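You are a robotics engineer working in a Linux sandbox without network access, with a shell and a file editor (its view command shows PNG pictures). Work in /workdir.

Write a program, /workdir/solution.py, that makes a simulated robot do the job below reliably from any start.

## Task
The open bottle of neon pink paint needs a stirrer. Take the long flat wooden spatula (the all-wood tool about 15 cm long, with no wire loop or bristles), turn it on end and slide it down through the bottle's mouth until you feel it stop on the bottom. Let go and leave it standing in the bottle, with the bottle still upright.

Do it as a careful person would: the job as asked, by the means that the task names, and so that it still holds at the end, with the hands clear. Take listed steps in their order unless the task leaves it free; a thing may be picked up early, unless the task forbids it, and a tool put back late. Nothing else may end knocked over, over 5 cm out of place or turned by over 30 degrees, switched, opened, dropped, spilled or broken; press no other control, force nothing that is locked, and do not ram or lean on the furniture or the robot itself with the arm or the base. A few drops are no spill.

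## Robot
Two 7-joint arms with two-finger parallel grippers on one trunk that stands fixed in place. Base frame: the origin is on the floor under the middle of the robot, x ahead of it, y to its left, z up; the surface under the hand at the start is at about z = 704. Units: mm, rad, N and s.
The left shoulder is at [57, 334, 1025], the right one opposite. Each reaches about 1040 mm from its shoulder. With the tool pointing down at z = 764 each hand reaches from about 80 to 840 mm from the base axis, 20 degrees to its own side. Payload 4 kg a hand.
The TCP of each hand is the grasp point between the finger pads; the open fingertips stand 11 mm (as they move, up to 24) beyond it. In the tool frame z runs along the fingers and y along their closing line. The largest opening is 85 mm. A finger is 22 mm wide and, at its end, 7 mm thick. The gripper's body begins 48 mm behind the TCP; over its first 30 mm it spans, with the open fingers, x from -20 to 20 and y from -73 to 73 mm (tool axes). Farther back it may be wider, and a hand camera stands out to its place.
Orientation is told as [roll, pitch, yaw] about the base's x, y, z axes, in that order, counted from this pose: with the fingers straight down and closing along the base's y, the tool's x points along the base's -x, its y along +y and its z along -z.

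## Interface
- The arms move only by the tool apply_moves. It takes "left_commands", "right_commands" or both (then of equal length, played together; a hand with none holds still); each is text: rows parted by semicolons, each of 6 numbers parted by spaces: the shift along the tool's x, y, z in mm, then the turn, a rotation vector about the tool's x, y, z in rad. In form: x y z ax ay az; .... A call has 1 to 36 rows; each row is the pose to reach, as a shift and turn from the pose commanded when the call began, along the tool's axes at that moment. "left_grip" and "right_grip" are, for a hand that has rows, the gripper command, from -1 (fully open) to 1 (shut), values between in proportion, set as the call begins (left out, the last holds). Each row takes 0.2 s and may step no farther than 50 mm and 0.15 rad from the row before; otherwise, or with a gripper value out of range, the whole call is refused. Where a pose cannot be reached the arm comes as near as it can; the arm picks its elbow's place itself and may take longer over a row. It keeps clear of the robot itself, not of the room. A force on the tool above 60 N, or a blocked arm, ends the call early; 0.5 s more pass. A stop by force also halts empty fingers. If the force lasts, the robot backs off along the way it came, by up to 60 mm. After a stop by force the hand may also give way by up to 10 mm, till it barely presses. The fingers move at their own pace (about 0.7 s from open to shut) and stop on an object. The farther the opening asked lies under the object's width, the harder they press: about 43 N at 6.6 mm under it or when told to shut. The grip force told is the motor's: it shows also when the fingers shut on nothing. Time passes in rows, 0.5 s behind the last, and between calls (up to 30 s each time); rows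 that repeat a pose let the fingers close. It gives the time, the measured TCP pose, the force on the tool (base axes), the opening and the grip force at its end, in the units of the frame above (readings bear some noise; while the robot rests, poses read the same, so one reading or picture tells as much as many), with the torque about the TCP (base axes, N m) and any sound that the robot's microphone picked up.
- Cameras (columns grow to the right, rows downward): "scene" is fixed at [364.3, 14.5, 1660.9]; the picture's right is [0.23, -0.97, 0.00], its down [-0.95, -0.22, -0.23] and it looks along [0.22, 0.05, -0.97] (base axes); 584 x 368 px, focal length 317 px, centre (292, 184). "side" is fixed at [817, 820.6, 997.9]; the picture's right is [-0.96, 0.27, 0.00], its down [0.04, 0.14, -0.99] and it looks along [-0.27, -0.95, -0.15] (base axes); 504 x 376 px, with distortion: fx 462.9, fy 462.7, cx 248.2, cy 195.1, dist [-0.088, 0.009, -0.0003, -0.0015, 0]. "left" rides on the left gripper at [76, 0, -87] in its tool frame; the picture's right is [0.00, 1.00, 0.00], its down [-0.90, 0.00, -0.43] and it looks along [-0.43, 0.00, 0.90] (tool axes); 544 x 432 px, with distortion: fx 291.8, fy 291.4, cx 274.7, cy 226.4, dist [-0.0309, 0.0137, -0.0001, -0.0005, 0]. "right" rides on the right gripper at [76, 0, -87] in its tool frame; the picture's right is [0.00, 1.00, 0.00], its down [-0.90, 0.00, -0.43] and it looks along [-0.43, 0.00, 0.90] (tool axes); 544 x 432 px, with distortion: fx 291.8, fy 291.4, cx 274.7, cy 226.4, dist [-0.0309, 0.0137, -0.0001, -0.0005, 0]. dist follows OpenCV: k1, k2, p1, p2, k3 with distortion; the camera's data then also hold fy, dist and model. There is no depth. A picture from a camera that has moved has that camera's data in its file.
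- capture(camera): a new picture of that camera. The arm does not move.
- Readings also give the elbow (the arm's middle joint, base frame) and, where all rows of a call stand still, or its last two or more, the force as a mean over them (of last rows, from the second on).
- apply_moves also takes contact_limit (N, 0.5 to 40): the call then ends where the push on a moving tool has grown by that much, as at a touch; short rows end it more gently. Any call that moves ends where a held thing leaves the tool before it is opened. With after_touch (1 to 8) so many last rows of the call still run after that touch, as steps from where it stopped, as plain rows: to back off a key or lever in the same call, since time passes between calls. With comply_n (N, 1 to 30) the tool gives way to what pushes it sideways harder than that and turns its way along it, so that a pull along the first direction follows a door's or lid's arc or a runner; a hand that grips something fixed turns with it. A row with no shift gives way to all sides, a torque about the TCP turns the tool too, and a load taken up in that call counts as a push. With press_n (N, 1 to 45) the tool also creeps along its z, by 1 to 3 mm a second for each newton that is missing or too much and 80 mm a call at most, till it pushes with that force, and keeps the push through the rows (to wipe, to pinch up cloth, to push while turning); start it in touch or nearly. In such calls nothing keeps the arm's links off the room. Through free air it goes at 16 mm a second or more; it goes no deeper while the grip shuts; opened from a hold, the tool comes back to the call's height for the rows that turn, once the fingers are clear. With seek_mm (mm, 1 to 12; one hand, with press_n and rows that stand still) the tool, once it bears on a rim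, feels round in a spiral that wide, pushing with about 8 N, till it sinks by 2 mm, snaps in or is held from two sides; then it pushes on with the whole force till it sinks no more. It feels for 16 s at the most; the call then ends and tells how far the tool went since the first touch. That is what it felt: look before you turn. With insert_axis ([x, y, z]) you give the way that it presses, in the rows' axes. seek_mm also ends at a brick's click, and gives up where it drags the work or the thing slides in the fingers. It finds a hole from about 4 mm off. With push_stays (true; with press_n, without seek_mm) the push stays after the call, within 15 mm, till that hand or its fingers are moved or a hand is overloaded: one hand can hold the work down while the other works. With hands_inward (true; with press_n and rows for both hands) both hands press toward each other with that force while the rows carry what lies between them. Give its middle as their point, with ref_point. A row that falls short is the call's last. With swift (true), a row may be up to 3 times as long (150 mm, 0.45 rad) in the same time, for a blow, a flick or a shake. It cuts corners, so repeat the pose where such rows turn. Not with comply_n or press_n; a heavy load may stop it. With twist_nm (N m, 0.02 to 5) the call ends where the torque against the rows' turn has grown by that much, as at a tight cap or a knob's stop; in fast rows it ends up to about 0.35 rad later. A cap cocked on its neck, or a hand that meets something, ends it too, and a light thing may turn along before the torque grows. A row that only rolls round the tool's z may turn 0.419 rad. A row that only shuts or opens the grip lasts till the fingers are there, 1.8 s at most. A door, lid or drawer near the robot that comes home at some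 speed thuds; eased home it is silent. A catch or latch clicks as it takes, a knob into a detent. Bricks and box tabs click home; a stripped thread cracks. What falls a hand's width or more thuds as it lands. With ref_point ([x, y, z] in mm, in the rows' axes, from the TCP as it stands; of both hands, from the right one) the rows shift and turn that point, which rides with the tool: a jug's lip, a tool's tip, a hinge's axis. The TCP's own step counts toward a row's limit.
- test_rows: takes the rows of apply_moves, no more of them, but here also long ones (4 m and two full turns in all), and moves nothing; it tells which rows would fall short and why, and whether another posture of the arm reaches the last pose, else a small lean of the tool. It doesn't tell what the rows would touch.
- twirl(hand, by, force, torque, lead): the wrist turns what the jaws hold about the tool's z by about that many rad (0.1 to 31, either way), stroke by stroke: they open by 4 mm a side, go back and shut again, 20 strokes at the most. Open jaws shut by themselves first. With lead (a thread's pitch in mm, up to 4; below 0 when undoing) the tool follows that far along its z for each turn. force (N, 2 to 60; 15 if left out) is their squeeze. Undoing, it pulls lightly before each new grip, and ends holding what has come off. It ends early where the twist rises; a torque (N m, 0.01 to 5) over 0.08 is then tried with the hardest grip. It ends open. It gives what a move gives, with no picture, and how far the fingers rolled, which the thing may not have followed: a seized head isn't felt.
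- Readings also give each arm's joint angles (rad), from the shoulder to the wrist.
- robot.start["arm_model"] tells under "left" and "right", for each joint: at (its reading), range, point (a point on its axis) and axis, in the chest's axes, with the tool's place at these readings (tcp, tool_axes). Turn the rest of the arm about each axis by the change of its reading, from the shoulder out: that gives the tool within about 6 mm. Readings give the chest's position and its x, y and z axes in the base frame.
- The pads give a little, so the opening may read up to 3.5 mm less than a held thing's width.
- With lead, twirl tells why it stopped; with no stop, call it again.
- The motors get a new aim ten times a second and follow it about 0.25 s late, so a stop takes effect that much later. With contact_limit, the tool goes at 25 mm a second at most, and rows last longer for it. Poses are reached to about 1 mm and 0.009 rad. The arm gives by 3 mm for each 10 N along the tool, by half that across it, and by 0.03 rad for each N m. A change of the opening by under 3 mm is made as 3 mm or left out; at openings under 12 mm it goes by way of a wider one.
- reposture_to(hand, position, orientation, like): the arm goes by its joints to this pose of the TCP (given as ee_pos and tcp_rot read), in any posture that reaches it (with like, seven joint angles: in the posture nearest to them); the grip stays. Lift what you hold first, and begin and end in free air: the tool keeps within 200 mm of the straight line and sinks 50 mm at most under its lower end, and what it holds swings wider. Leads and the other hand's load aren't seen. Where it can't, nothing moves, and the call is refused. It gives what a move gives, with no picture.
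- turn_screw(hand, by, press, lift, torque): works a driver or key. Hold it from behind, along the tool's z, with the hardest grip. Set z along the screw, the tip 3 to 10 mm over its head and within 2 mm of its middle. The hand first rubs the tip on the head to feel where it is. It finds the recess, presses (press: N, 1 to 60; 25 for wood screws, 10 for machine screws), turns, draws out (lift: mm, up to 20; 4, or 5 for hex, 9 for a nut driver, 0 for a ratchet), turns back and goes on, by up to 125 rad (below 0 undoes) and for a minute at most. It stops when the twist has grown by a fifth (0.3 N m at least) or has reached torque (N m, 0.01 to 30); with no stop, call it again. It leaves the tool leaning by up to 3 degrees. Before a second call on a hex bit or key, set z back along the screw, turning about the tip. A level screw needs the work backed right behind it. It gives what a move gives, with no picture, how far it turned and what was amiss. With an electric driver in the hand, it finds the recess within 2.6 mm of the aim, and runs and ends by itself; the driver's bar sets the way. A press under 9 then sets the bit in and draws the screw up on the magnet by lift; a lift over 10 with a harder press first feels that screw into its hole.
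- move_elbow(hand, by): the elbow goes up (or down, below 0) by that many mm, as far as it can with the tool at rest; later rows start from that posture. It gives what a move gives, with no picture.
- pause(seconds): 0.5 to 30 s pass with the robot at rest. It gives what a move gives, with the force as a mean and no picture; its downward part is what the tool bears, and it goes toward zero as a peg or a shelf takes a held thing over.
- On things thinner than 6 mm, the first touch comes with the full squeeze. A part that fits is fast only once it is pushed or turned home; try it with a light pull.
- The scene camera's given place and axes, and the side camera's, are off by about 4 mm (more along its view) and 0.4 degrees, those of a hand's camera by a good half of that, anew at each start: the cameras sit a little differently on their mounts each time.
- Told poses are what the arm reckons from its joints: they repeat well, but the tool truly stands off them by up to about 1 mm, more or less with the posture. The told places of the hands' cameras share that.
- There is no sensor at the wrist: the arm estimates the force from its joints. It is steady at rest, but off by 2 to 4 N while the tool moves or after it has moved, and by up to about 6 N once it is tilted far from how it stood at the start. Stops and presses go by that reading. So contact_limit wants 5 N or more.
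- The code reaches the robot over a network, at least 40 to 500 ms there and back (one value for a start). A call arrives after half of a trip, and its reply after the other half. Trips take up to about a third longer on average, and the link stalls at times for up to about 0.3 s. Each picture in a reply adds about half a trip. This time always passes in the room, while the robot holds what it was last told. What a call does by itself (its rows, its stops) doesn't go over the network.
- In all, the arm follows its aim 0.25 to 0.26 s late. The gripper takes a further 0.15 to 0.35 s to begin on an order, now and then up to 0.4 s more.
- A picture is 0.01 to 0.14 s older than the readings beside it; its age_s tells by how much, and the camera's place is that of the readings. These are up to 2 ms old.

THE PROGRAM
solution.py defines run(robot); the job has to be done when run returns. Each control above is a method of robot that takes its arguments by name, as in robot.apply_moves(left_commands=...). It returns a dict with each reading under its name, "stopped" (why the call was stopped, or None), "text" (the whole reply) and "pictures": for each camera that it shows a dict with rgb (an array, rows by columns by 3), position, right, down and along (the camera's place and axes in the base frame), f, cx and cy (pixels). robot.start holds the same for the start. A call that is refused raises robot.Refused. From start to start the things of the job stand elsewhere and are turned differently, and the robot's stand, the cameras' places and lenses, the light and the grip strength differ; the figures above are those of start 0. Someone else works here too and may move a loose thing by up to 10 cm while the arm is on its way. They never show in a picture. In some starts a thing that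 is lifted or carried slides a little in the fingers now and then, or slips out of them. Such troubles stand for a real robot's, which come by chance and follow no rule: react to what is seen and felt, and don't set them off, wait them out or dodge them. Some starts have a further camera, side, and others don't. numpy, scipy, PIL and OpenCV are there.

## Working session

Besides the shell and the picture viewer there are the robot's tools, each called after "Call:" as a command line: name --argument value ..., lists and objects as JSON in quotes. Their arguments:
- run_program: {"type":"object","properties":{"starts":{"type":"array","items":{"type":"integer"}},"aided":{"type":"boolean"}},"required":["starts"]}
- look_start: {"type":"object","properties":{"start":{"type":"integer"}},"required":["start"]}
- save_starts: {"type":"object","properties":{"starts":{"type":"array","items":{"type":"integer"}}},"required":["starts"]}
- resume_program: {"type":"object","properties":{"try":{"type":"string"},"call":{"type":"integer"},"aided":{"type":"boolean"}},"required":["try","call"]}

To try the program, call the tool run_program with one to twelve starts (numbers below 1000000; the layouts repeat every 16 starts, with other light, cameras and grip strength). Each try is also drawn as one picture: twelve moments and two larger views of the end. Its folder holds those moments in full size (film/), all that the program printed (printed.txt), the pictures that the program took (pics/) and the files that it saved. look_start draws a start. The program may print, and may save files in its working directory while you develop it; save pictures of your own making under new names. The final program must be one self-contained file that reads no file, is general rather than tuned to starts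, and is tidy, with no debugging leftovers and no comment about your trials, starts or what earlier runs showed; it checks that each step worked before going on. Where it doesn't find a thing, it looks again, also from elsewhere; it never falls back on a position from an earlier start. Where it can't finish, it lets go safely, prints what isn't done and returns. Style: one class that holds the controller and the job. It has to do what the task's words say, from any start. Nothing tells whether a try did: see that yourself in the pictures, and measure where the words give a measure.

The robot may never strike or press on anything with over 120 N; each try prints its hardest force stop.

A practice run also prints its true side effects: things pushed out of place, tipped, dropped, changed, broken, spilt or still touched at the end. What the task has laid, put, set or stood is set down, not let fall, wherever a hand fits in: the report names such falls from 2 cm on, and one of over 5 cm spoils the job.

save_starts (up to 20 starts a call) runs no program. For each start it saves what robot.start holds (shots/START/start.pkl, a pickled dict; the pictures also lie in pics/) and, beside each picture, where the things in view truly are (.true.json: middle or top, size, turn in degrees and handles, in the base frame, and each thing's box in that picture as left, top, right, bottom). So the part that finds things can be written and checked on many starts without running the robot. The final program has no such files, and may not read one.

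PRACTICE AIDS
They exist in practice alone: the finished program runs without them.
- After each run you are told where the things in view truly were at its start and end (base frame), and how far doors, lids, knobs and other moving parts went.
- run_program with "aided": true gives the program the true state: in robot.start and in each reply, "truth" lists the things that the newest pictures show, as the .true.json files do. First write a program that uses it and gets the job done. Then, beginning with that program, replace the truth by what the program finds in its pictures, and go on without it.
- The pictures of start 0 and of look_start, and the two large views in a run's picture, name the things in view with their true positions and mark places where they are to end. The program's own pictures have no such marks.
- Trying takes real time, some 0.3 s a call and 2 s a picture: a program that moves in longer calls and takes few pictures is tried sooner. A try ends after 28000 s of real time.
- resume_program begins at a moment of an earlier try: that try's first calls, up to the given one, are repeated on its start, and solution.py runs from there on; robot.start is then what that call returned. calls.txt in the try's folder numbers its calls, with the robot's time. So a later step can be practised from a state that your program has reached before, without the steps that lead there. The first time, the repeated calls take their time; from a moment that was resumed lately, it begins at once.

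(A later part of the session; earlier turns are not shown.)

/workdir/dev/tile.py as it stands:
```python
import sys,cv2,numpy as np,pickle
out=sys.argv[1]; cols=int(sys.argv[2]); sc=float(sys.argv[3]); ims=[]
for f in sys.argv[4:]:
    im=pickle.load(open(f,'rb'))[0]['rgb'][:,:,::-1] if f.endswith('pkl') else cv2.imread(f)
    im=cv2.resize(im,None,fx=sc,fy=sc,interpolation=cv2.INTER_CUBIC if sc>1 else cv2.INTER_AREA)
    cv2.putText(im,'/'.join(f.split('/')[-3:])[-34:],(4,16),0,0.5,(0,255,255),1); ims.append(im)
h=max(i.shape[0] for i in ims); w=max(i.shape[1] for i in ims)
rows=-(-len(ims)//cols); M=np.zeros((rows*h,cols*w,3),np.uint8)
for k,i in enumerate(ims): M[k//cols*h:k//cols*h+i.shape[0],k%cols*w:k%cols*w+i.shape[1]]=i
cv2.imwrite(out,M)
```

Call:
run_program --starts '[3,5,6,13,1,10]' --aided true

```text
start 3: the program ran to its end; ended at 191 s after 107 calls; force stops 0; side effects: none; picture: runs/008_start3/film.png
truly, at the start (base frame, mm): wooden modelling spatula middle [819.0, 263.0, 783.0], turned 42.0 degrees; pink paint top [478.0, 46.0, 708.0], turned 9.0 degrees; neon pink paint bottle middle [478.0, 46.0, 766.0], turned 9.0 degrees; neon pink paint cap middle [400.0, -180.0, 715.0], turned -90.0 degrees; dry clay scrap middle [710.0, 424.0, 773.0], turned -155.0 degrees; dry clay scrap middle [710.0, 441.0, 777.0], turned 135.0 degrees; dry clay scrap middle [725.0, 405.0, 772.0], turned -115.0 degrees; dry clay scrap middle [739.0, 402.0, 778.0], turned -14.0 degrees; dry clay scrap middle [718.0, 415.0, 762.0], turned -148.0 degrees; dry clay scrap middle [712.0, 436.0, 762.0], turned 163.0 degrees; white tissue ball middle [645.0, -192.0, 770.0], turned -90.0 degrees; dry clay scrap middle [716.0, 449.0, 769.0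], turned 132.0 degrees; flat wooden stick middle [751.0, 429.0, 788.0], turned 22.0 degrees; dry clay scrap middle [738.0, 405.0, 762.0], turned -90.0 degrees; dry clay scrap middle [736.0, 433.0, 774.0], turned -61.0 degrees; dry clay scrap middle [732.0, 452.0, 777.0], turned 108.0 degrees
truly, at the end (base frame, mm): wooden modelling spatula middle [393.0, 209.0, 707.0], turned 39.0 degrees; pink paint top [478.0, 46.0, 708.0], turned 9.0 degrees; crimson paint cap middle [640.0, -393.0, 894.0], turned -90.0 degrees; crimson paint bottle middle [640.0, -393.0, 821.0], turned -90.0 degrees; brown jar lid middle [584.0, -593.0, 772.0], turned -90.0 degrees; neon yellow paint cap middle [672.0, -317.0, 854.0], turned -90.0 degrees; fixative spray button middle [712.0, -394.0, 902.0], slid to -0.0 (shut 0.0, open 3.0); blue paint tube middle [640.0, -256.0, 813.0], turned -98.0 degrees; brown slip jar middle [584.0, -593.0, 740.0], turned -90.0 degrees; neon yellow paint bottle middle [672.0, -317.0, 800.0], turned -90.0 degrees; neon pink paint cap middle [400.0, -180.0, 715.0], turned -90.0 degrees; fixative spray middle [712.0, -394.0, 814.0], turned -98.0 degrees; dry clay scrap middle [710.0, 441.0, 777.0], turned 135.0 degrees; dry clay scrap middle [710.0, 424.0, 773.0], turned -155.0 degrees; blue tube's cap middle [640.0, -256.0, 752.0], turned -98.0 degrees; white eraser middle [395.0, -728.0, 710.0], turned 5.0 degrees
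truly, parts that move: fixative spray button slides from 0 (shut) to 3 (open) mm: -0 at the start, -0 to -0 on the way, -0 at the end; turntable plate turns from 0 (shut) to 360 (open) degrees: -0 at the start, -0 to 0.7 on the way, 0.7 at the end; varnish spray button slides from 0 (shut) to 3 (open) mm: -0 at the start, -0 to -0 on the way, -0 at the end
The spatula has been moved.
Starting over: the spatula is not found within reach
Starting over: the spatula is not found within reach
Starting over: the spatula is not found within reach
Starting over: the spatula is not found within reach
Starting over: the spatula is not found within reach
Not done.

start 5: the program ran to its end; ended at 311 s after 162 calls; force stops 0; side effects: none; picture: runs/008_start5/film.png
truly, at the start (base frame, mm): wooden modelling spatula middle [715.0, 154.0, 783.0], turned -69.0 degrees; pink paint top [604.0, -92.0, 708.0], turned -115.0 degrees; neon pink paint bottle middle [604.0, -92.0, 766.0], turned -115.0 degrees; lime pencil middle [715.0, -160.0, 803.0], turned 0.0 degrees; blue paint tube middle [640.0, -306.0, 813.0], turned -98.0 degrees; white tissue ball middle [645.0, -242.0, 770.0], turned -90.0 degrees; glue cap middle [748.0, -218.0, 825.0], turned -90.0 degrees; dark purple paint cap middle [735.0, -280.0, 845.0], turned -90.0 degrees; black pastel box middle [698.0, -213.0, 770.0], turned -78.0 degrees; neon yellow paint cap middle [672.0, -367.0, 854.0], turned -90.0 degrees; neon pink paint cap middle [400.0, -230.0, 715.0], turned -90.0 degrees; blue tube's cap middle [640.0, -306.0, 752.0], turned -98.0 degrees; small glue bottle middle [748.0, -218.0, 782.0], turned -90.0 degrees; dark purple paint bottle middle [735.0, -280.0, 794.0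], turned -90.0 degrees; crimson paint cap middle [640.0, -443.0, 894.0], turned -90.0 degrees; neon yellow paint bottle middle [672.0, -367.0, 800.0], turned -90.0 degrees
truly, at the end (base frame, mm): wooden modelling spatula middle [544.0, 229.0, 707.0], turned -84.0 degrees; pink paint top [604.0, -92.0, 708.0], turned -115.0 degrees; crimson paint cap middle [640.0, -443.0, 894.0], turned -90.0 degrees; crimson paint bottle middle [640.0, -443.0, 821.0], turned -90.0 degrees; neon yellow paint cap middle [672.0, -367.0, 854.0], turned -90.0 degrees; fixative spray button middle [712.0, -444.0, 902.0], slid to -0.0 (shut 0.0, open 3.0); neon pink paint cap middle [400.0, -230.0, 715.0], turned -90.0 degrees; blue paint tube middle [640.0, -306.0, 813.0], turned -98.0 degrees; neon yellow paint bottle middle [672.0, -367.0, 800.0], turned -90.0 degrees; brown jar lid middle [584.0, -643.0, 772.0], turned -90.0 degrees; fixative spray middle [712.0, -444.0, 814.0], turned -98.0 degrees; blue tube's cap middle [640.0, -306.0, 752.0], turned -98.0 degrees; brown slip jar middle [584.0, -643.0, 740.0], turned -90.0 degrees; dry clay scrap middle [710.0, 391.0, 777.0], turned 135.0 degrees; white tissue ball middle [645.0, -242.0, 770.0], turned -90.0 degrees; dry clay scrap middle [710.0, 373.0, 773.0], turned -155.0 degrees
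truly, parts that move: fixative spray button slides from 0 (shut) to 3 (open) mm: -0 at the start, -0 to -0 on the way, -0 at the end; turntable plate turns from 0 (shut) to 360 (open) degrees: -0 at the start, -0.2 to -0 on the way, -0.1 at the end
Starting over: the spatula is not in the fingers
The spatula has been moved.
Starting over: the spatula is not found within reach
Starting over: the spatula is not found within reach
The spatula has been moved.
The spatula has been moved.
The spatula has been moved.
The spatula has been moved.
Starting over: the spatula is not found within reach
The spatula has been moved.
The spatula has been moved.
The spatula has been moved.
Starting over: the spatula is not found within reach
Not done.

start 6: the program ran to its end; ended at 373 s after 233 calls; force stops 0; side effects: none; picture: runs/008_start6/film.png
truly, at the start (base frame, mm): wooden modelling spatula middle [936.0, 87.0, 783.0], turned 32.0 degrees; pink paint top [653.0, -11.0, 708.0], turned 174.0 degrees; neon pink paint cap middle [500.0, -280.0, 715.0], turned -90.0 degrees; dry clay scrap middle [810.0, 341.0, 777.0], turned 135.0 degrees; dry clay scrap middle [810.0, 324.0, 773.0], turned -155.0 degrees; blue paint tube middle [740.0, -356.0, 813.0], turned -98.0 degrees; neon pink paint bottle middle [653.0, -11.0, 766.0], turned 174.0 degrees; white tissue ball middle [745.0, -292.0, 770.0], turned -90.0 degrees; dry clay scrap middle [812.0, 336.0, 762.0], turned 163.0 degrees; dry clay scrap middle [816.0, 349.0, 769.0], turned 132.0 degrees; dry clay scrap middle [825.0, 305.0, 772.0], turned -115.0 degrees; dry clay scrap middle [818.0, 315.0, 762.0], turned -148.0 degrees; dry clay scrap middle [832.0, 352.0, 777.0], turned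 108.0 degrees; dry clay scrap middle [839.0, 302.0, 778.0], turned -14.0 degrees; dry clay scrap middle [836.0, 333.0, 774.0], turned -61.0 degrees; flat wooden stick middle [851.0, 329.0, 788.0], turned 22.0 degrees
truly, at the end (base frame, mm): wooden modelling spatula middle [500.0, 175.0, 707.0], turned 60.0 degrees; pink paint top [653.0, -11.0, 708.0], turned 174.0 degrees; dry clay scrap middle [810.0, 324.0, 773.0], turned -155.0 degrees; dry clay scrap middle [810.0, 341.0, 777.0], turned 135.0 degrees; dry clay scrap middle [825.0, 305.0, 772.0], turned -115.0 degrees; dry clay scrap middle [832.0, 352.0, 777.0], turned 108.0 degrees; dry clay scrap middle [839.0, 302.0, 778.0], turned -14.0 degrees; dry clay scrap middle [838.0, 305.0, 762.0], turned -90.0 degrees; clay scrap tub middle [838.0, 330.0, 766.0], turned -90.0 degrees; flat wooden stick middle [851.0, 329.0, 788.0], turned 22.0 degrees; dry clay scrap middle [852.0, 303.0, 771.0], turned -58.0 degrees; dry clay scrap middle [850.0, 358.0, 776.0], turned 31.0 degrees; dry clay scrap middle [866.0, 323.0, 773.0], turned 1.0 degrees; neon pink paint bottle middle [653.0, -11.0, 766.0], turned 174.0 degrees; palette lid middle [878.0, 350.0, 735.0], turned to -0.0 degrees (shut 0.0, open 178.0); folding paint palette middle [878.0, 350.0, 725.0], turned -84.0 degrees
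truly, parts that move: turntable plate turns from 0 (shut) to 360 (open) degrees: -0 at the start, -0 to 0.4 on the way, 0.2 at the end; mist bottle button slides from 0 (shut) to 6 (open) mm: -0 at the start, -0 to -0 on the way, -0 at the end; palette lid turns from 0 (shut) to 178 (open) degrees: -0 at the start, -0 to -0 on the way, -0 at the end
Starting over: the spatula is not found within reach
Starting over: the spatula is not found within reach
Starting over: the spatula is not found within reach
Starting over: the spatula is not found within reach
Starting over: the spatula is not found within reach
Not done.

start 13: the program ran to its end; ended at 184 s after 132 calls; force stops 0; side effects: none; picture: runs/008_start13/film.png
truly, at the start (base frame, mm): wooden modelling spatula middle [818.0, 130.0, 783.0], turned 73.0 degrees; pink paint top [407.0, 32.0, 708.0], turned 66.0 degrees; neon pink paint bottle middle [407.0, 32.0, 766.0], turned 66.0 degrees; neon pink paint cap middle [500.0, -280.0, 715.0], turned -90.0 degrees; dry clay scrap middle [810.0, 341.0, 777.0], turned 135.0 degrees; dry clay scrap middle [810.0, 324.0, 773.0], turned -155.0 degrees; dry clay scrap middle [816.0, 349.0, 769.0], turned 132.0 degrees; dry clay scrap middle [812.0, 336.0, 762.0], turned 163.0 degrees; dry clay scrap middle [818.0, 315.0, 762.0], turned -148.0 degrees; dry clay scrap middle [825.0, 305.0, 772.0], turned -115.0 degrees; dry clay scrap middle [832.0, 352.0, 777.0], turned 108.0 degrees; dry clay scrap middle [827.0, 353.0, 762.0], turned 109.0 degrees; dry clay scrap middle [836.0, 333.0, 774.0], turned -61.0 degrees; dry clay scrap middle [839.0, 302.0, 778.0], turned -14.0 degrees; flat wooden stick middle [851.0, 329.0,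 788.0], turned 22.0 degrees; dry clay scrap middle [839.0, 359.0, 768.0], turned 86.0 degrees
truly, at the end (base frame, mm): wooden modelling spatula middle [412.0, 31.0, 782.0], turned -27.0 degrees; pink paint top [407.0, 32.0, 708.0], turned 66.0 degrees; neon pink paint cap middle [500.0, -280.0, 715.0], turned -90.0 degrees; crimson paint cap middle [740.0, -493.0, 894.0], turned -90.0 degrees; crimson paint bottle middle [740.0, -493.0, 821.0], turned -90.0 degrees; neon yellow paint cap middle [772.0, -417.0, 854.0], turned -90.0 degrees; blue paint tube middle [740.0, -356.0, 813.0], turned -98.0 degrees
truly, parts that move: turntable plate turns from 0 (shut) to 360 (open) degrees: -0 at the start, -0.6 to -0 on the way, -0.6 at the end
The spatula has been moved.
The spatula has been moved.
The spatula has been moved.
The spatula has been moved.
Starting over: the spatula is not to be seen in the fingers
Starting over: the spatula is not to be seen in the fingers
The spatula stands in the bottle.

start 1: the program ran to its end; ended at 81 s after 48 calls; force stops 0; side effects: none; picture: runs/008_start1/film.png
truly, at the start (base frame, mm): wooden modelling spatula middle [864.0, 161.0, 783.0], turned -157.0 degrees; pink paint top [368.0, -9.0, 708.0], turned -177.0 degrees; blue paint tube middle [690.0, -256.0, 813.0], turned -98.0 degrees; neon pink paint cap middle [450.0, -180.0, 715.0], turned -90.0 degrees; white tissue ball middle [695.0, -192.0, 770.0], turned -90.0 degrees; neon yellow paint cap middle [722.0, -317.0, 854.0], turned -90.0 degrees; crimson paint cap middle [690.0, -393.0, 894.0], turned -90.0 degrees; dark purple paint cap middle [785.0, -230.0, 845.0], turned -90.0 degrees; neon pink paint bottle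 middle [368.0, -9.0, 766.0], turned -177.0 degrees; neon yellow paint bottle middle [722.0, -317.0, 800.0], turned -90.0 degrees; black pastel box middle [748.0, -163.0, 770.0], turned -78.0 degrees; lime pencil middle [765.0, -110.0, 803.0], turned 0.0 degrees; glue cap middle [798.0, -168.0, 825.0], turned -90.0 degrees; crimson paint bottle middle [690.0, -393.0, 821.0], turned -90.0 degrees; dark purple paint bottle middle [785.0, -230.0, 794.0], turned -90.0 degrees; purple paint caddy middle [764.0, -261.0, 768.0], turned -90.0 degrees
truly, at the end (base frame, mm): wooden modelling spatula middle [369.0, -10.0, 781.0], turned 123.0 degrees; pink paint top [368.0, -9.0, 708.0], turned -176.0 degrees; crimson paint cap middle [690.0, -393.0, 894.0], turned -90.0 degrees; crimson paint bottle middle [690.0, -393.0, 821.0], turned -90.0 degrees; brown jar lid middle [634.0, -593.0, 772.0], turned -90.0 degrees; neon pink paint cap middle [450.0, -180.0, 715.0], turned -90.0 degrees; neon yellow paint cap middle [722.0, -317.0, 854.0], turned -90.0 degrees; fixative spray button middle [762.0, -394.0, 902.0], slid to -0.0 (shut 0.0, open 3.0); brown slip jar middle [634.0, -593.0, 740.0], turned -90.0 degrees; blue paint tube middle [690.0, -256.0, 813.0], turned -98.0 degrees; white eraser middle [445.0, -728.0, 710.0], turned 5.0 degrees; neon yellow paint bottle middle [722.0, -317.0, 800.0], turned -90.0 degrees
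truly, parts that move: fixative spray button slides from 0 (shut) to 3 (open) mm: -0 at the start, -0 to -0 on the way, -0 at the end; turntable plate turns from 0 (shut) to 360 (open) degrees: -0 at the start, -0.6 to 0.7 on the way, 0.7 at the end; mist bottle button slides from 0 (shut) to 6 (open) mm: -0 at the start, -0 to -0 on the way, -0 at the end
The spatula has been moved.
The spatula stands in the bottle.

start 10: the program ran to its end; ended at 90 s after 55 calls; force stops 0; side effects: spatula is still touched; picture: runs/008_start10/film.png
truly, at the start (base frame, mm): wooden modelling spatula middle [783.0, 264.0, 783.0], turned -87.0 degrees; pink paint top [434.0, -96.0, 708.0], turned 27.0 degrees; neon pink paint bottle middle [434.0, -96.0, 766.0], turned 27.0 degrees; blue paint tube middle [690.0, -256.0, 813.0], turned -98.0 degrees; neon yellow paint cap middle [722.0, -317.0, 854.0], turned -90.0 degrees; crimson paint cap middle [690.0, -393.0, 894.0], turned -90.0 degrees; neon pink paint cap middle [450.0, -180.0, 715.0], turned -90.0 degrees; white tissue ball middle [695.0, -192.0, 770.0], turned -90.0 degrees; dark purple paint cap middle [785.0, -230.0, 845.0], turned -90.0 degrees; blue tube's cap middle [690.0, -256.0, 752.0], turned -98.0 degrees; neon yellow paint bottle middle [722.0, -317.0, 800.0], turned -90.0 degrees; dry clay scrap middle [760.0, 423.0, 773.0], turned -155.0 degrees; dry clay scrap middle [760.0, 441.0, 777.0], turned 135.0 degrees; lime pencil middle [765.0, -110.0, 803.0], turned 0.0 degrees; glue cap middle [798.0, -168.0, 825.0], turned -90.0 degrees; black pastel box middle [748.0, -163.0, 770.0], turned -78.0 degrees
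truly, at the end (base frame, mm): wooden modelling spatula middle [569.0, 279.0, 707.0], turned -117.0 degrees; pink paint top [434.0, -96.0, 708.0], turned 27.0 degrees; turntable middle [828.0, 197.0, 743.0], turned -90.0 degrees; dry clay scrap middle [775.0, 405.0, 772.0], turned -115.0 degrees; dry clay scrap middle [768.0, 415.0, 762.0], turned -148.0 degrees; dry clay scrap middle [760.0, 423.0, 773.0], turned -155.0 degrees; turntable plate middle [828.0, 197.0, 772.0], turned to -2.4 degrees (shut 0.0, open 360.0); dry clay scrap middle [763.0, 436.0, 762.0], turned 163.0 degrees; dry clay scrap middle [789.0, 402.0, 778.0], turned -14.0 degrees; dry clay scrap middle [760.0, 441.0, 777.0], turned 135.0 degrees; dry clay scrap middle [802.0, 403.0, 771.0], turned -58.0 degrees; dry clay scrap middle [766.0, 449.0, 769.0], turned 132.0 degrees; clay scrap tub middle [788.0, 430.0, 766.0], turned -90.0 degrees; dry clay scrap middle [786.0, 433.0, 774.0], turned -61.0 degrees; dry clay scrap middle [783.0, 451.0, 777.0], turned 108.0 degrees; flat wooden stick middle [801.0, 429.0, 788.0], turned 22.0 degrees
truly, parts that move: turntable plate turns from 0 (shut) to 360 (open) degrees: -0 at the start, -3.2 to 0.1 on the way, -2.4 at the end
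Starting over: the fingers do not feel the surface where it should be
Starting over: the fingers do not feel the surface where it should be
Starting over: the fingers do not feel the surface where it should be
Starting over: the fingers do not feel the surface where it should be
Starting over: the fingers do not feel the surface where it should be
Not done.
```

```bash
cd /workdir && cut -c1-210 runs/008_start3/log.txt | grep -v '^stick' | head -75
```

```text
   t 1.9 left corner [ 379.7  434.  1003.9] F [1.2, -1.1, -0.5] open 85.3 0.0 q [ 0.8  0.1  1.3  1.9 -0.1  1.2 -2.6]  
   t 5.7 right corner [ 380.2 -435.5 1004.9] F [-0.7, 1.2, 2.1] open 85.3 0.0 q [-1.4  0.3 -1.4  1.8  0.4  1.3  3.1]  
look scene [('wooden mo', [819.0, 263.0, 783.0], 42.0, 0)]
bottle [(0.87, array([472.8,  45.3, 704. ]))]
plate [775. 195. 780.]
   t 13.9 left corner [702.8 166.7 850. ] F [0.0, -3.7, 1.3] open 85.3 0.1 q [ 1.   1.   0.8  1.5  0.4  0.6 -1.6]  
hover ('left', True, 10.5) [50.  0.]
   t 16.5 left corner [702.8 166.5 850.9] F [-0.2, -4.0, 1.2] open 36.4 0.1 q [ 1.   1.   0.8  1.5  0.4  0.6 -1.6]  
look left [('wooden mo', [819.0, 263.0, 783.0], 42.0, 0), ('neon pink', [478.0, 46.0, 766.0], 9.0, 0)]
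lying [(0.519, array([817.2, 262. , 791. ]), 41.5), (0.547, array([813.3, 258.4, 791.9]), -138.5)]
-> centre [816.  260.5 785. ] or [818.  262.3 785. ]
   t 19.2 left corner [730.5 184.9 850.2] F [0.2, -2.8, 1.3] open 36.4 0.0 q [ 0.9  1.   0.7  1.4  0.4  0.7 -1.6]  
hover ('left', False, 45.0) [50.  0.]
   t 21.0 left corner [730.3 184.6 850.6] F [0.1, -2.9, 1.3] open 36.4 0.1 q [ 0.9  1.   0.7  1.4  0.4  0.7 -1.6]  
look left [('wooden mo', [819.0, 263.0, 783.0], 42.0, 0)]
lying [(0.51, array([819.3, 263.6, 790.1]), 41.8), (0.552, array([814.1, 258.9, 792.4]), -138.4)]
-> centre [816.  260.5 785. ] or [818.1 262.4 785. ]
   t 24.1 left corner [793.7 241.5 793.7] F [0.0, -4.3, 0.8] open 36.4 0.1 q [ 0.8  1.2  0.7  1.2  0.3  0.6 -1.5]  
look left [('wooden mo', [774.0, 181.0, 783.0], 42.0, 0)]
   t 26.5 left corner [729.7 184.2 851.5] F [0.4, -4.6, 2.0] open 36.4 0.1 q [ 0.9  1.   0.8  1.4  0.4  0.6 -1.6]  
look left [('wooden mo', [774.0, 181.0, 783.0], 42.0, 0)]
lying [(0.392, array([774.7, 183.5, 792.7]), 41.6), (0.361, array([778.8, 184.7, 779.1]), -139.0)]
-> centre [775.1 182.3 785. ] or [777.3 184.2 785. ]
   t 29.8 left corner [664.8  82.7 850.1] F [0.0, -3.8, 2.8] open 36.4 0.1 q [ 1.1  1.1  0.8  1.3  0.3  0.8 -1.7]  
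hover ('left', True, 10.5) [50.  0.]
   t 31.6 left corner [664.9  82.9 850.3] F [0.0, -3.7, 2.8] open 36.4 0.1 q [ 1.1  1.1  0.8  1.3  0.3  0.8 -1.7]  
look left [('wooden mo', [774.0, 181.0, 783.0], 42.0, 0), ('neon pink', [478.0, 46.0, 766.0], 9.0, 0)]
lying [(0.452, array([771.6, 178.6, 795.2]), 42.3), (0.491, array([767.6, 175. , 794.5]), -137.8)]
-> centre [771. 178. 785.] or [773.7 180.4 785. ]
   t 39.0 left corner [ 377.7  433.4 1004.1] F [0.8, -0.1, 1.8] open 36.4 0.1 q [ 0.9  0.1  1.4  1.9 -0.1  1.2 -2.6]  
   t 45.8 right corner [686.5 101.  850.7] F [-1.5, 3.4, 0.4] open 85.3 0.1 q [ 0.3  0.9 -0.3  1.6 -0.1 -0.1  0.4]  
hover ('right', False, 45.0) [50.  0.]
   t 48.4 right corner [686.3 100.9 850.6] F [-1.5, 3.4, 0.5] open 36.4 0.0 q [ 0.3  0.9 -0.3  1.6 -0.1 -0.1  0.4]  
look right [('wooden mo', [774.0, 181.0, 783.0], 42.0, 0), ('neon pink', [478.0, 46.0, 766.0], 9.0, 0)]
lying [(0.391, array([777.3, 184.8, 790.1]), 42.2), (0.422, array([772.9, 180.7, 790.2]), -137.9)]
-> centre [774.3 182.  785. ] or [775.7 183.3 785. ]
   t 51.5 right corner [752.  161.6 793.3] F [-1.0, 2.1, -1.3] open 36.4 0.0 q [ 0.5  1.1 -0.2  1.2 -0.1 -0.   0.4]  
look right [('wooden mo', [774.0, 181.0, 783.0], 42.0, 0)]
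lying [(0.535, array([780.5, 188.2, 784.7]), 42.2), (0.583, array([775.5, 183.9, 786.2]), -137.8)]
-> centre [775.4 183.8 785. ] or [775.9 184.2 785. ]
   t 53.3 right corner [753.4 163.4 787.3] F [-1.8, 1.7, -1.1] open 36.4 0.1 q [ 0.5  1.1 -0.2  1.2 -0.1 -0.   0.4]  
   t 57.3 right corner [753.7 163.7 779.7] F [-0.3, 3.1, -0.4] open 36.4 0.2 q [ 0.4  1.1 -0.2  1.2 -0.1 -0.   0.4] stopped in row 16 (right hand): the force on the tool changed by as much as was asked; the com
   t 58.3 right corner [753.4 163.6 780.2] F [-0.6, 3.7, -1.1] open 36.4 0.0 q [ 0.5  1.1 -0.2  1.2 -0.1 -0.   0.4]  
   t 60.7 right corner [753.5 163.7 780.6] F [-0.6, 3.6, -1.1] open 13.2 25.0 q [ 0.5  1.1 -0.2  1.2 -0.1 -0.   0.4]  
   t 62.3 right corner [753.1 164.  810.5] F [-2.2, 4.1, -0.6] open 13.2 24.7 q [ 0.5  1.1 -0.2  1.2 -0.1  0.   0.4]  
look right [('wooden mo', [773.0, 182.0, 813.0], 42.0, 1)]
   true hold 48.19704431181802 true centre in tool [ 8.2  0.1 42.4]
held 0.647 pitch, yaw deg [-0.6  0.4] aside, slide [-1.6  0.9]
   fit centre in tool [11.4 -1.4 45. ]
lay Spatula(centre=array([395., 211., 709.]), axis=array([-0.8, -0.6, -0. ]))
   t 67.5 right corner [371.4 192.9 854.9] F [-1.5, 2.7, 0.1] open 13.2 24.9 q [ 1.4  0.6  0.2  2.1 -0.8 -0.5  0.3]  
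look right [('wooden mo', [392.0, 210.0, 857.0], 39.0, 1), ('neon pink', [478.0, 46.0, 766.0], 9.0, 0)]
   true hold 48.19345095530372 true centre in tool [ 7.8  0.1 42.7]
held 0.761 pitch, yaw deg [-0.9  0.6] aside, slide [-2.  0.]
   fit centre in tool [11.  -1.7 44.3]
   t 70.5 right corner [372.4 191.1 715.5] F [-3.6, 4.0, 0.4] open 13.2 24.6 q [ 1.3  1.   0.   2.1 -0.6 -0.8  0. ]  
   t 74.5 right corner [372.7 192.  704.9] F [-1.7, 2.4, 1.7] open 13.2 24.4 q [ 1.3  1.   0.   2.  -0.6 -0.8  0. ] stopped in row 16 (right hand): the force on the tool changed by as much as was asked; the com
   t 76.9 right corner [372.8 192.  705. ] F [-1.7, 2.3, 0.8] open 36.0 0.0 q [ 1.3  1.   0.   2.  -0.6 -0.8  0. ]  
   t 78.1 right corner [372.9 191.9 716.6] F [-1.7, 3.2, -0.2] open 36.0 0.1 q [ 1.3  1.   0.1  2.1 -0.6 -0.8  0. ]  
   t 80.2 right corner [320.  146.7 775.1] F [0.2, 5.0, 0.7] open 36.0 0.1 q [ 1.4  0.8  0.   2.3 -0.7 -0.8  0. ]  
   t 88.4 right corner [ 380.  -435.2 1002.5] F [-1.2, 0.1, 0.5] open 36.0 0.1 q [ 1.7 -0.8  1.2  1.9  0.8  1.6  2.5]  
test left left hand would fall short: row 12, 13, 14, 15, 16, 17, 18 (row 12: joint 6, 7 at its end (1 is at the shoulder); short by 9.0 mm and 0.052 rad; another posture of the arm reaches the last pose)
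test left left hand would fall short: row 19, 20, 21, 22, 23, 24, 25, 26, 27, 28, 29, 30, 31, 32, 33, 34, 35 (row 19: joint 6, 7 at its end (1 is at the shoulder); short by 2.0 mm and 1.902 rad; another posture
test left left hand would fall short: row 12, 13, 14 (row 12: joint 6, 7 at its end (1 is at the shoulder); short by 17.0 mm and 0.07 rad; another posture of the arm reaches the last pose)
test left left hand would fall short: row 19, 20, 21, 22, 23, 24, 25, 26, 27, 28, 29, 30, 31, 32, 33 (row 19: joint 6, 7 at its end (1 is at the shoulder); short by 4.0 mm and 1.885 rad; another posture of the 
test left left hand would fall short: row 12, 13, 14, 15, 16, 17, 18, 19 (row 12: joint 6, 7 at its end (1 is at the shoulder); short by 21.0 mm and 0.105 rad; another posture of the arm reaches the last pose)
test left left hand would fall short: row 19, 20, 21, 22, 23, 24, 25, 26, 27, 28, 29, 30, 31, 32, 33, 34, 35 (row 19: joint 6, 7 at its end (1 is at the shoulder); short by 2.0 mm and 1.92 rad; another posture 
test left left hand would fall short: row 11 (row 11: joint 6, 7 at its end (1 is at the shoulder); short by 3.0 mm and 0.017 rad; another posture of the arm reaches the last pose)
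test left left hand would fall short: row 19, 20, 21, 22, 23, 24, 25, 26, 27, 28, 29, 30, 31, 32 (row 19: joint 6, 7 at its end (1 is at the shoulder); short by 3.0 mm and 1.868 rad; another posture of the arm 
   t 94.8 left corner [492.8 293.1 793.4] F [0.9, 0.8, -0.1] open 36.4 0.0 q [ 0.4  1.2  1.1  1.4 -1.   1.9 -3. ]  
hover ('left', True, 10.5) [35.  0.]
   t 96.7 left corner [492.4 293.1 794.1] F [0.9, 0.8, -0.4] open 36.4 0.0 q [ 0.4  1.2  1.1  1.4 -1.   1.9 -3. ]  
look left [('wooden mo', [393.0, 209.0, 707.0], 39.0, 0), ('neon pink', [478.0, 46.0, 766.0], 9.0, 0)]
   t 101.2 left corner [ 380.5  435.  1004.1] F [0.6, -2.3, 1.2] open 36.4 0.1 q [ 0.9  0.4  1.7  1.9 -0.4  1.3 -2.3]  
look scene [('wooden mo', [393.0, 209.0, 707.0], 39.0, 0)]
```

```bash
cd /workdir && grep -v '^stick' runs/008_start10/log.txt | cut -c1-190 | sed -n 5,50p
```

```text
plate [830. 195. 780.]
   t 11.7 right corner [743.7 147.  839.9] F [2.7, 2.8, -2.2] open 85.0 0.1 q [ 0.1  1.2 -0.7  1.2 -0.1  0.2  1. ]  
hover ('right', True, 45.0) [ 55. -30.]
   t 14.1 right corner [743.5 146.9 839.9] F [2.8, 2.9, -2.2] open 41.3 0.0 q [ 0.1  1.2 -0.7  1.2 -0.1  0.2  1. ]  
look right [('wooden mo', [783.0, 264.0, 783.0], -87.0, 0)]
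lying [(0.483, array([784.8, 258.8, 789.5]), 93.3), (0.433, array([784.7, 251.2, 790.8]), -86.6)]
-> centre [786.3 260.5 785. ] or [786.2 262.3 785. ]
   t 16.8 right corner [788.1 230.7 794.5] F [2.9, 3.2, -1.4] open 41.3 0.0 q [ 0.3  1.4 -0.7  0.7 -0.1  0.4  1. ]  
look right [('wooden mo', [783.0, 264.0, 783.0], -87.0, 0)]
lying [(0.631, array([786.3, 261.6, 787.4]), 93.3), (0.56, array([786.2, 256.5, 788.7]), -86.5)]
-> centre [786.6 261.5 785. ] or [786.5 262.8 785. ]
   t 18.1 right corner [789.  231.7 787.8] F [3.8, 2.1, -2.1] open 41.3 0.1 q [ 0.3  1.4 -0.7  0.7 -0.1  0.4  1. ]  
   t 22.0 right corner [788.9 231.4 778.9] F [1.3, 2.4, -1.8] open 41.3 0.3 q [ 0.3  1.4 -0.7  0.7 -0.1  0.4  1. ] stopped in row 16 (right hand): the force on the tool changed by as much as
   t 23.0 right corner [787.6 231.3 779.5] F [2.9, 2.3, -1.9] open 41.3 0.0 q [ 0.3  1.4 -0.7  0.7 -0.1  0.4  1. ]  
   t 25.2 right corner [789.  231.8 784. ] F [1.8, 2.5, 0.2] open 12.9 30.7 q [ 0.3  1.4 -0.7  0.7 -0.1  0.4  1. ]  
   t 26.7 right corner [787.9 231.4 809.8] F [2.0, 2.2, -1.8] open 12.9 30.4 q [ 0.3  1.4 -0.7  0.7 -0.1  0.4  1. ]  
look right [('wooden mo', [797.0, 263.0, 809.0], -109.0, 4)]
   true hold 41.86277396470405 true centre in tool [ 7.1 -6.  50.4]
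held 0.681 pitch, yaw deg [ 0.8 -8.1] aside, slide [1.9 1.9]
   fit centre in tool [ 9.2 -2.6 47.9]
lay Spatula(centre=array([570., 275., 709.]), axis=array([0.5, 0.9, 0. ]))
   t 30.2 right corner [554.2 249.1 853.5] F [2.7, 2.7, -2.4] open 12.9 30.9 q [ 0.4  0.9 -0.6  1.6 -0.2 -0.3  0.7]  
look right [('wooden mo', [566.0, 280.0, 853.0], -113.0, 3)]
   true hold 41.7631004545687 true centre in tool [ 7.2 -5.3 50.6]
held 0.755 pitch, yaw deg [ 0.2 -8. ] aside, slide [2.3 2.4]
   fit centre in tool [ 9.8 -2.2 48.1]
   t 32.7 right corner [556.2 249.6 715.6] F [3.1, 2.1, -2.4] open 12.9 30.8 q [ 0.4  1.3 -0.6  1.6 -0.1 -0.5  0.8]  
   t 36.5 right corner [556.2 249.7 708.2] F [1.9, 2.9, -1.8] open 12.9 31.0 q [ 0.4  1.3 -0.6  1.6 -0.1 -0.5  0.8] stopped in row 16 (right hand): the force on the tool changed by as much a
   t 38.4 right corner [556.  249.9 708.3] F [2.0, 2.3, -1.3] open 12.9 31.0 q [ 0.4  1.3 -0.6  1.6 -0.  -0.5  0.8] stopped in row 6 (right hand): the force on the tool changed by as much as
   t 40.4 right corner [555.3 249.7 708.4] F [3.2, 1.9, -2.4] open 12.9 30.7 q [ 0.4  1.3 -0.6  1.6 -0.1 -0.5  0.8] stopped in row 7 (right hand): the force on the tool changed by as much as
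TROUBLE the fingers do not feel the surface where it should be
look scene [('wooden mo', [567.0, 280.0, 707.0], -114.0, 3)]
lay Spatula(centre=array([570., 275., 709.]), axis=array([0.5, 0.9, 0. ]))
   t 43.1 right corner [555.2 249.3 853.6] F [2.8, 1.7, -3.3] open 12.9 30.4 q [ 0.4  0.9 -0.6  1.6 -0.2 -0.3  0.7]  
look right [('wooden mo', [567.0, 280.0, 853.0], -114.0, 3)]
   true hold 41.96057133537319 true centre in tool [ 7.2 -5.1 50.4]
held 0.754 pitch, yaw deg [ 0.6 -6.6] aside, slide [2.1 1.8]
   fit centre in tool [ 9.3 -1.6 47.9]
   t 45.5 right corner [554.7 248.9 715.8] F [1.8, 2.9, -2.2] open 12.9 31.1 q [ 0.4  1.3 -0.6  1.6 -0.1 -0.5  0.8]  
   t 48.9 right corner [555.2 249.4 708.2] F [2.2, 1.4, -0.7] open 12.2 30.9 q [ 0.4  1.3 -0.6  1.6 -0.  -0.5  0.7] stopped in row 13 (right hand): the force on the tool changed by as much a
   t 50.8 right corner [554.7 249.1 708.2] F [2.6, 2.4, -0.9] open 12.2 30.5 q [ 0.4  1.3 -0.6  1.6 -0.  -0.5  0.7] stopped in row 6 (right hand): the force on the tool changed by as much as
   t 52.8 right corner [555.  249.3 708.1] F [2.6, 1.5, -0.5] open 12.2 30.8 q [ 0.4  1.3 -0.6  1.6 -0.  -0.5  0.7] stopped in row 7 (right hand): the force on the tool changed by as much as
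TROUBLE the fingers do not feel the surface where it should be
look scene [('wooden mo', [568.0, 279.0, 707.0], -115.0, 2)]
lay Spatula(centre=array([570., 275., 709.]), axis=array([0.5, 0.9, 0. ]))
   t 55.5 right corner [555.8 247.9 854.2] F [1.6, 2.8, -1.9] open 12.2 31.1 q [ 0.4  0.9 -0.6  1.6 -0.2 -0.3  0.7]  
```

```bash
cd /workdir && ls runs/008_start3/pics | grep png | tr '\n' ' '; ls runs/008_start5/pics | grep png | tr '\n' ' '; ls runs/008_start6/pics | grep png | tr '\n' ' '; echo; grep -v '^test' runs/008_start3/log.txt | cut -c1-160 | grep -n -A14 "35.  0" | head -40;  grep -v '^test' runs/008_start5/log.txt | cut -c1-150 | grep -v "^stick" | sed -n 5,60p
```

```text
000_left.png 000_right.png 000_scene.png 000_side.png 004_scene.png 009_left.png 014_left.png 016_left.png 019_left.png 024_left.png 032_right.png 035_right.png 043_right.png 047_right.png 070_left.png 074_scene.png 076_left.png 081_right.png 085_scene.png 086_scene.png 088_left.png 093_right.png 097_scene.png 098_scene.png 100_left.png 105_right.png 109_scene.png 110_scene.png 112_left.png 117_right.png 120_scene.png 121_scene.png 123_left.png 128_right.png 131_scene.png 000_left.png 000_right.png 000_scene.png 000_side.png 004_scene.png 009_left.png 012_left.png 020_left.png 023_scene.png 027_scene.png 032_right.png 035_right.png 037_right.png 042_right.png 045_left.png 053_right.png 056_right.png 060_scene.png 061_scene.png 066_right.png 069_left.png 076_right.png 079_right.png 082_scene.png 083_scene.png 088_right.png 090_right.png 093_right.png 097_right.png 100_left.png 107_right.png 109_right.png 111_right.png 116_right.png 118_right.png 121_right.png 125_right.png 127_right.png 130_right.png 134_right.png 137_right.png 144_right.png 145_scene.png 148_scene.png 152_right.png 155_right.png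 157_right.png 161_right.png 163_right.png 166_right.png 170_right.png 172_right.png 174_right.png 179_right.png 181_left.png 188_right.png 190_right.png 193_scene.png 000_left.png 000_right.png 000_scene.png 000_side.png 003_scene.png 008_right.png 013_right.png 015_right.png 022_right.png 026_right.png 041_left.png 044_scene.png 053_right.png 061_left.png 063_left.png 068_right.png 080_right.png 087_left.png 088_scene.png 091_scene.png 100_right.png 107_left.png 110_left.png 114_right.png 126_right.png 133_left.png 134_scene.png 137_scene.png 145_right.png 152_left.png 154_left.png 159_right.png 170_right.png 177_left.png 178_scene.png 181_scene.png 189_right.png 196_left.png 198_left.png 203_right.png 213_right.png 220_left.png 221_scene.png 224_scene.png 232_right.png 239_left.png 241_left.png 245_right.png 256_right.png 263_left.png 264_scene.png 
72:hover ('left', True, 10.5) [35.  0.]
73-   t 96.7 left corner [492.4 293.1 794.1] F [0.9, 0.8, -0.4] open 36.4 0.0 q [ 0.4  1.2  1.1  1.4 -1.   1.9 -3. ]  
74-look left [('wooden mo', [393.0, 209.0, 707.0], 39.0, 0), ('neon pink', [478.0, 46.0, 766.0], 9.0, 0)]
75-   t 101.2 left corner [ 380.5  435.  1004.1] F [0.6, -2.3, 1.2] open 36.4 0.1 q [ 0.9  0.4  1.7  1.9 -0.4  1.3 -2.3]  
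76-look scene [('wooden mo', [393.0, 209.0, 707.0], 39.0, 0)]
77-bottle [(0.87, array([472.8,  45.3, 704. ]))]
78-plate [775. 195. 780.]
79-stick 0.02 [772.3  29.4 786. ]
80-stick 0.017 [960.2 289.1 786. ]
81-   t 105.3 left corner [ 520.3  133.2 1033.4] F [0.3, 0.5, 0.2] open 36.4 0.0 q [ 1.3  0.7  1.6  1.5 -0.8  1.5 -2.9]  
82-look left [('wooden mo', [393.0, 209.0, 707.0], 39.0, 0), ('neon pink', [478.0, 46.0, 766.0], 9.0, 0)]
83-   t 109.7 left corner [ 379.8  434.8 1003.4] F [1.4, -0.6, -0.2] open 36.4 0.0 q [ 0.9  0.4  1.7  1.9 -0.4  1.3 -2.3]  
84-bottle [(0.92, array([477.7,  45.5, 704. ]))]
85-plate [775. 195. 780.]
86-   t 113.3 right corner [ 520.1 -133.4 1033.8] F [0.1, 3.7, 0.5] open 36.0 0.0 q [ 2.8 -0.7  1.7  1.5  0.8  1.5  2.1]  
plate [780. 145. 780.]
   t 13.9 left corner [679.1 253.8 849.4] F [3.8, -0.4, 0.4] open 85.2 0.0 q [-0.7  1.1 -0.9  1.4 -0.2  0.7  1.6]  
hover ('left', False, 45.0) [50.  0.]
   t 16.9 left corner [678.4 253.5 849.6] F [3.5, -0.6, 0.3] open 36.3 0.1 q [-0.7  1.1 -0.9  1.4 -0.2  0.7  1.6]  
look left [('wooden mo', [715.0, 154.0, 783.0], -69.0, 0)]
lying [(0.511, array([714.2, 159.4, 791.8]), 110.9), (0.459, array([716.1, 154.1, 791.7]), -69.0)]
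-> centre [714.9 157.6 785. ] or [715.8 155.2 785. ]
   t 20.3 left corner [703.9 186.  793.8] F [3.1, -0.5, -0.7] open 36.3 0.1 q [-0.6  1.2 -0.8  1.4 -0.2  0.6  1.6]  
look left [('wooden mo', [715.0, 154.0, 783.0], -69.0, 0)]
lying [(0.588, array([716.5, 152.1, 784. ]), 111.2), (0.53, array([719.4, 145.1, 781.4]), -68.6)]
-> centre [716.6 152.  785. ] or [716.4 152.5 785. ]
   t 22.5 left corner [705.4 179.8 787.2] F [3.3, -1.1, -0.6] open 36.3 0.1 q [-0.6  1.2 -0.8  1.4 -0.2  0.6  1.6]  
   t 26.1 left corner [706.4 180.1 780.1] F [2.4, -1.0, 0.2] open 36.3 0.1 q [-0.6  1.2 -0.8  1.4 -0.2  0.6  1.6] stopped in row 13 (left hand): the f
   t 27.2 left corner [706.4 179.9 780.7] F [2.3, -0.8, -1.0] open 36.3 0.2 q [-0.6  1.2 -0.8  1.4 -0.2  0.6  1.6]  
   t 29.8 left corner [706.4 179.7 780.9] F [2.5, -0.8, -0.7] open 13.2 35.7 q [-0.6  1.2 -0.8  1.4 -0.2  0.6  1.6]  
   t 31.7 left corner [706.9 180.1 811.5] F [3.2, 0.3, -1.3] open 13.2 36.0 q [-0.6  1.2 -0.8  1.4 -0.2  0.6  1.6]  
look left [('wooden mo', [716.0, 154.0, 813.0], -70.0, 1)]
   true hold 47.318440450173206 true centre in tool [ 8.   0.8 43.7]
held 0.672 pitch, yaw deg [0.2 0.5] aside, slide [ 0.1 -0.1]
   fit centre in tool [10.4  0.4 44.5]
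lay Spatula(centre=array([520., 225., 709.]), axis=array([-0.2,  1. , -0. ]))
   t 36.1 left corner [512.7 253.8 854.8] F [2.3, -0.8, -0.1] open 0.0 26.8 q [-1.   1.  -1.   1.8 -0.1  0.7  1.8] stopped in row 10 (left hand): the 
TROUBLE the spatula is not in the fingers
look scene [('wooden mo', [544.0, 229.0, 707.0], -84.0, 0)]
   t 42.8 left corner [ 380.3  435.6 1004.1] F [0.7, -0.3, 0.9] open 0.0 26.5 q [-1.4  0.6 -1.7  1.8  0.6  1.4  2.8]  
look scene [('wooden mo', [544.0, 229.0, 707.0], -84.0, 0)]
bottle [(0.87, array([608.8, -94.6, 704. ]))]
plate [780. 145. 780.]
   t 50.7 right corner [564.4  80.3 782.3] F [1.1, -0.3, 0.4] open 85.2 0.0 q [-0.1  1.2 -0.8  1.4 -0.1  0.6  1.5]  
hover ('right', True, 10.5) [45.  0.]
   t 53.5 right corner [564.4  80.3 782.8] F [1.1, -0.2, 0.4] open 36.9 0.1 q [-0.1  1.2 -0.8  1.4 -0.1  0.6  1.5]  
look right [('wooden mo', [544.0, 229.0, 707.0], -84.0, 0), ('neon pink', [604.0, -92.0, 766.0], -115.0, 0)]
lying [(0.57, array([548.9, 225.2, 712.5]), 96.5), (0.505, array([549.6, 220.6, 712. ]), -83.6)]
-> centre [548.8 226.7 709. ] or [548.6 227.9 709. ]
   t 57.1 right corner [556.4 163.1 717. ] F [0.4, 0.1, 1.1] open 36.9 0.1 q [ 0.1  1.3 -0.8  1.3 -0.   0.5  1.4]  
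look right [('wooden mo', [544.0, 229.0, 707.0], -84.0, 0), ('neon pink', [604.0, -92.0, 766.0], -115.0, 0)]
   t 60.0 right corner [564.1  85.7 783.3] F [1.4, -1.1, 0.2] open 36.9 0.1 q [-0.1  1.2 -0.8  1.4 -0.1  0.6  1.5]  
look right [('wooden mo', [544.0, 229.0, 707.0], -84.0, 0), ('neon pink', [604.0, -92.0, 766.0], -115.0, 0)]
lying [(0.564, array([548.8, 224.7, 714.1]), 96.5), (0.512, array([549.7, 218.6, 714.5]), -83.7)]
-> centre [548.5 226.7 709. ] or [548.3 228.5 709. ]
   t 64.2 right corner [565.2  84.8 781.3] F [2.1, -2.6, 1.5] open 36.9 0.0 q [-0.1  1.2 -0.8  1.4 -0.1  0.6  1.5]  
hover ('right', True, 10.5) [45.  0.]
   t 66.2 right corner [565.4  84.9 781.6] F [2.0, -2.5, 1.6] open 36.9 0.1 q [-0.1  1.2 -0.8  1.4 -0.1  0.6  1.5]  
look right [('wooden mo', [544.0, 229.0, 707.0], -84.0, 0), ('neon pink', [604.0, -92.0, 766.0], -115.0, 0)]
   t 70.8 left corner [ 520.   135.1 1034.3] F [2.7, 0.8, 1.3] open 0.0 26.2 q [-0.2  0.6 -1.2  1.4  0.7  1.4  2.2]  
look left [('wooden mo', [544.0, 229.0, 707.0], -84.0, 0), ('neon pink', [604.0, -92.0, 766.0], -115.0, 0)]
   t 76.6 left corner [ 380.6  435.4 1003.6] F [0.8, 0.5, 0.1] open 0.0 26.7 q [-1.4  0.6 -1.7  1.8  0.6  1.4  2.8]  
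bottle [(0.42, array([600.2, -88.1, 704. ]))]
plate [780. 145. 780.]
   t 80.4 right corner [562.1  85.9 781.8] F [1.2, -0.2, 0.0] open 36.9 0.1 q [-0.1  1.2 -0.8  1.4 -0.1  0.6  1.5]  
hover ('right', True, 10.5) [45.  0.]
   t 82.4 right corner [562.   85.7 781.8] F [0.8, -0.5, -0.8] open 36.9 0.1 q [-0.1  1.2 -0.8  1.4 -0.1  0.6  1.4]  
look right [('wooden mo', [544.0, 229.0, 707.0], -84.0, 0), ('neon pink', [604.0, -92.0, 766.0], -115.0, 0)]
   t 88.7 right corner [ 518.2 -134.4 1034.3] F [0.5, 0.1, 0.3] open 36.9 0.0 q [-0.1  0.4 -0.9  1.5  0.5  1.3  2.3]  
look right [('wooden mo', [544.0, 229.0, 707.0], -84.0, 0), ('neon pink', [604.0, -92.0, 766.0], -115.0, 0)]
   t 93.8 right corner [ 379.6 -436.1 1002.8] F [1.3, 1.6, 0.7] open 36.9 0.0 q [-1.4  0.3 -1.4  1.8  0.4  1.3  3.1]  
```

```bash
cd /workdir && python3 dev/tile.py dev/t.png 3 0.9 runs/008_start3/pics/{070_left,074_scene,076_left}.png runs/008_start5/pics/{032_right,035_right,027_scene}.png runs/008_start6/pics/{041_left,044_scene,053_right}.png; grep -n "stopped in row 10" runs/008_start5/log.txt | cut -c 150-400
```

```text
the held thing left the tool; the commanded pose is now the measured one 
```

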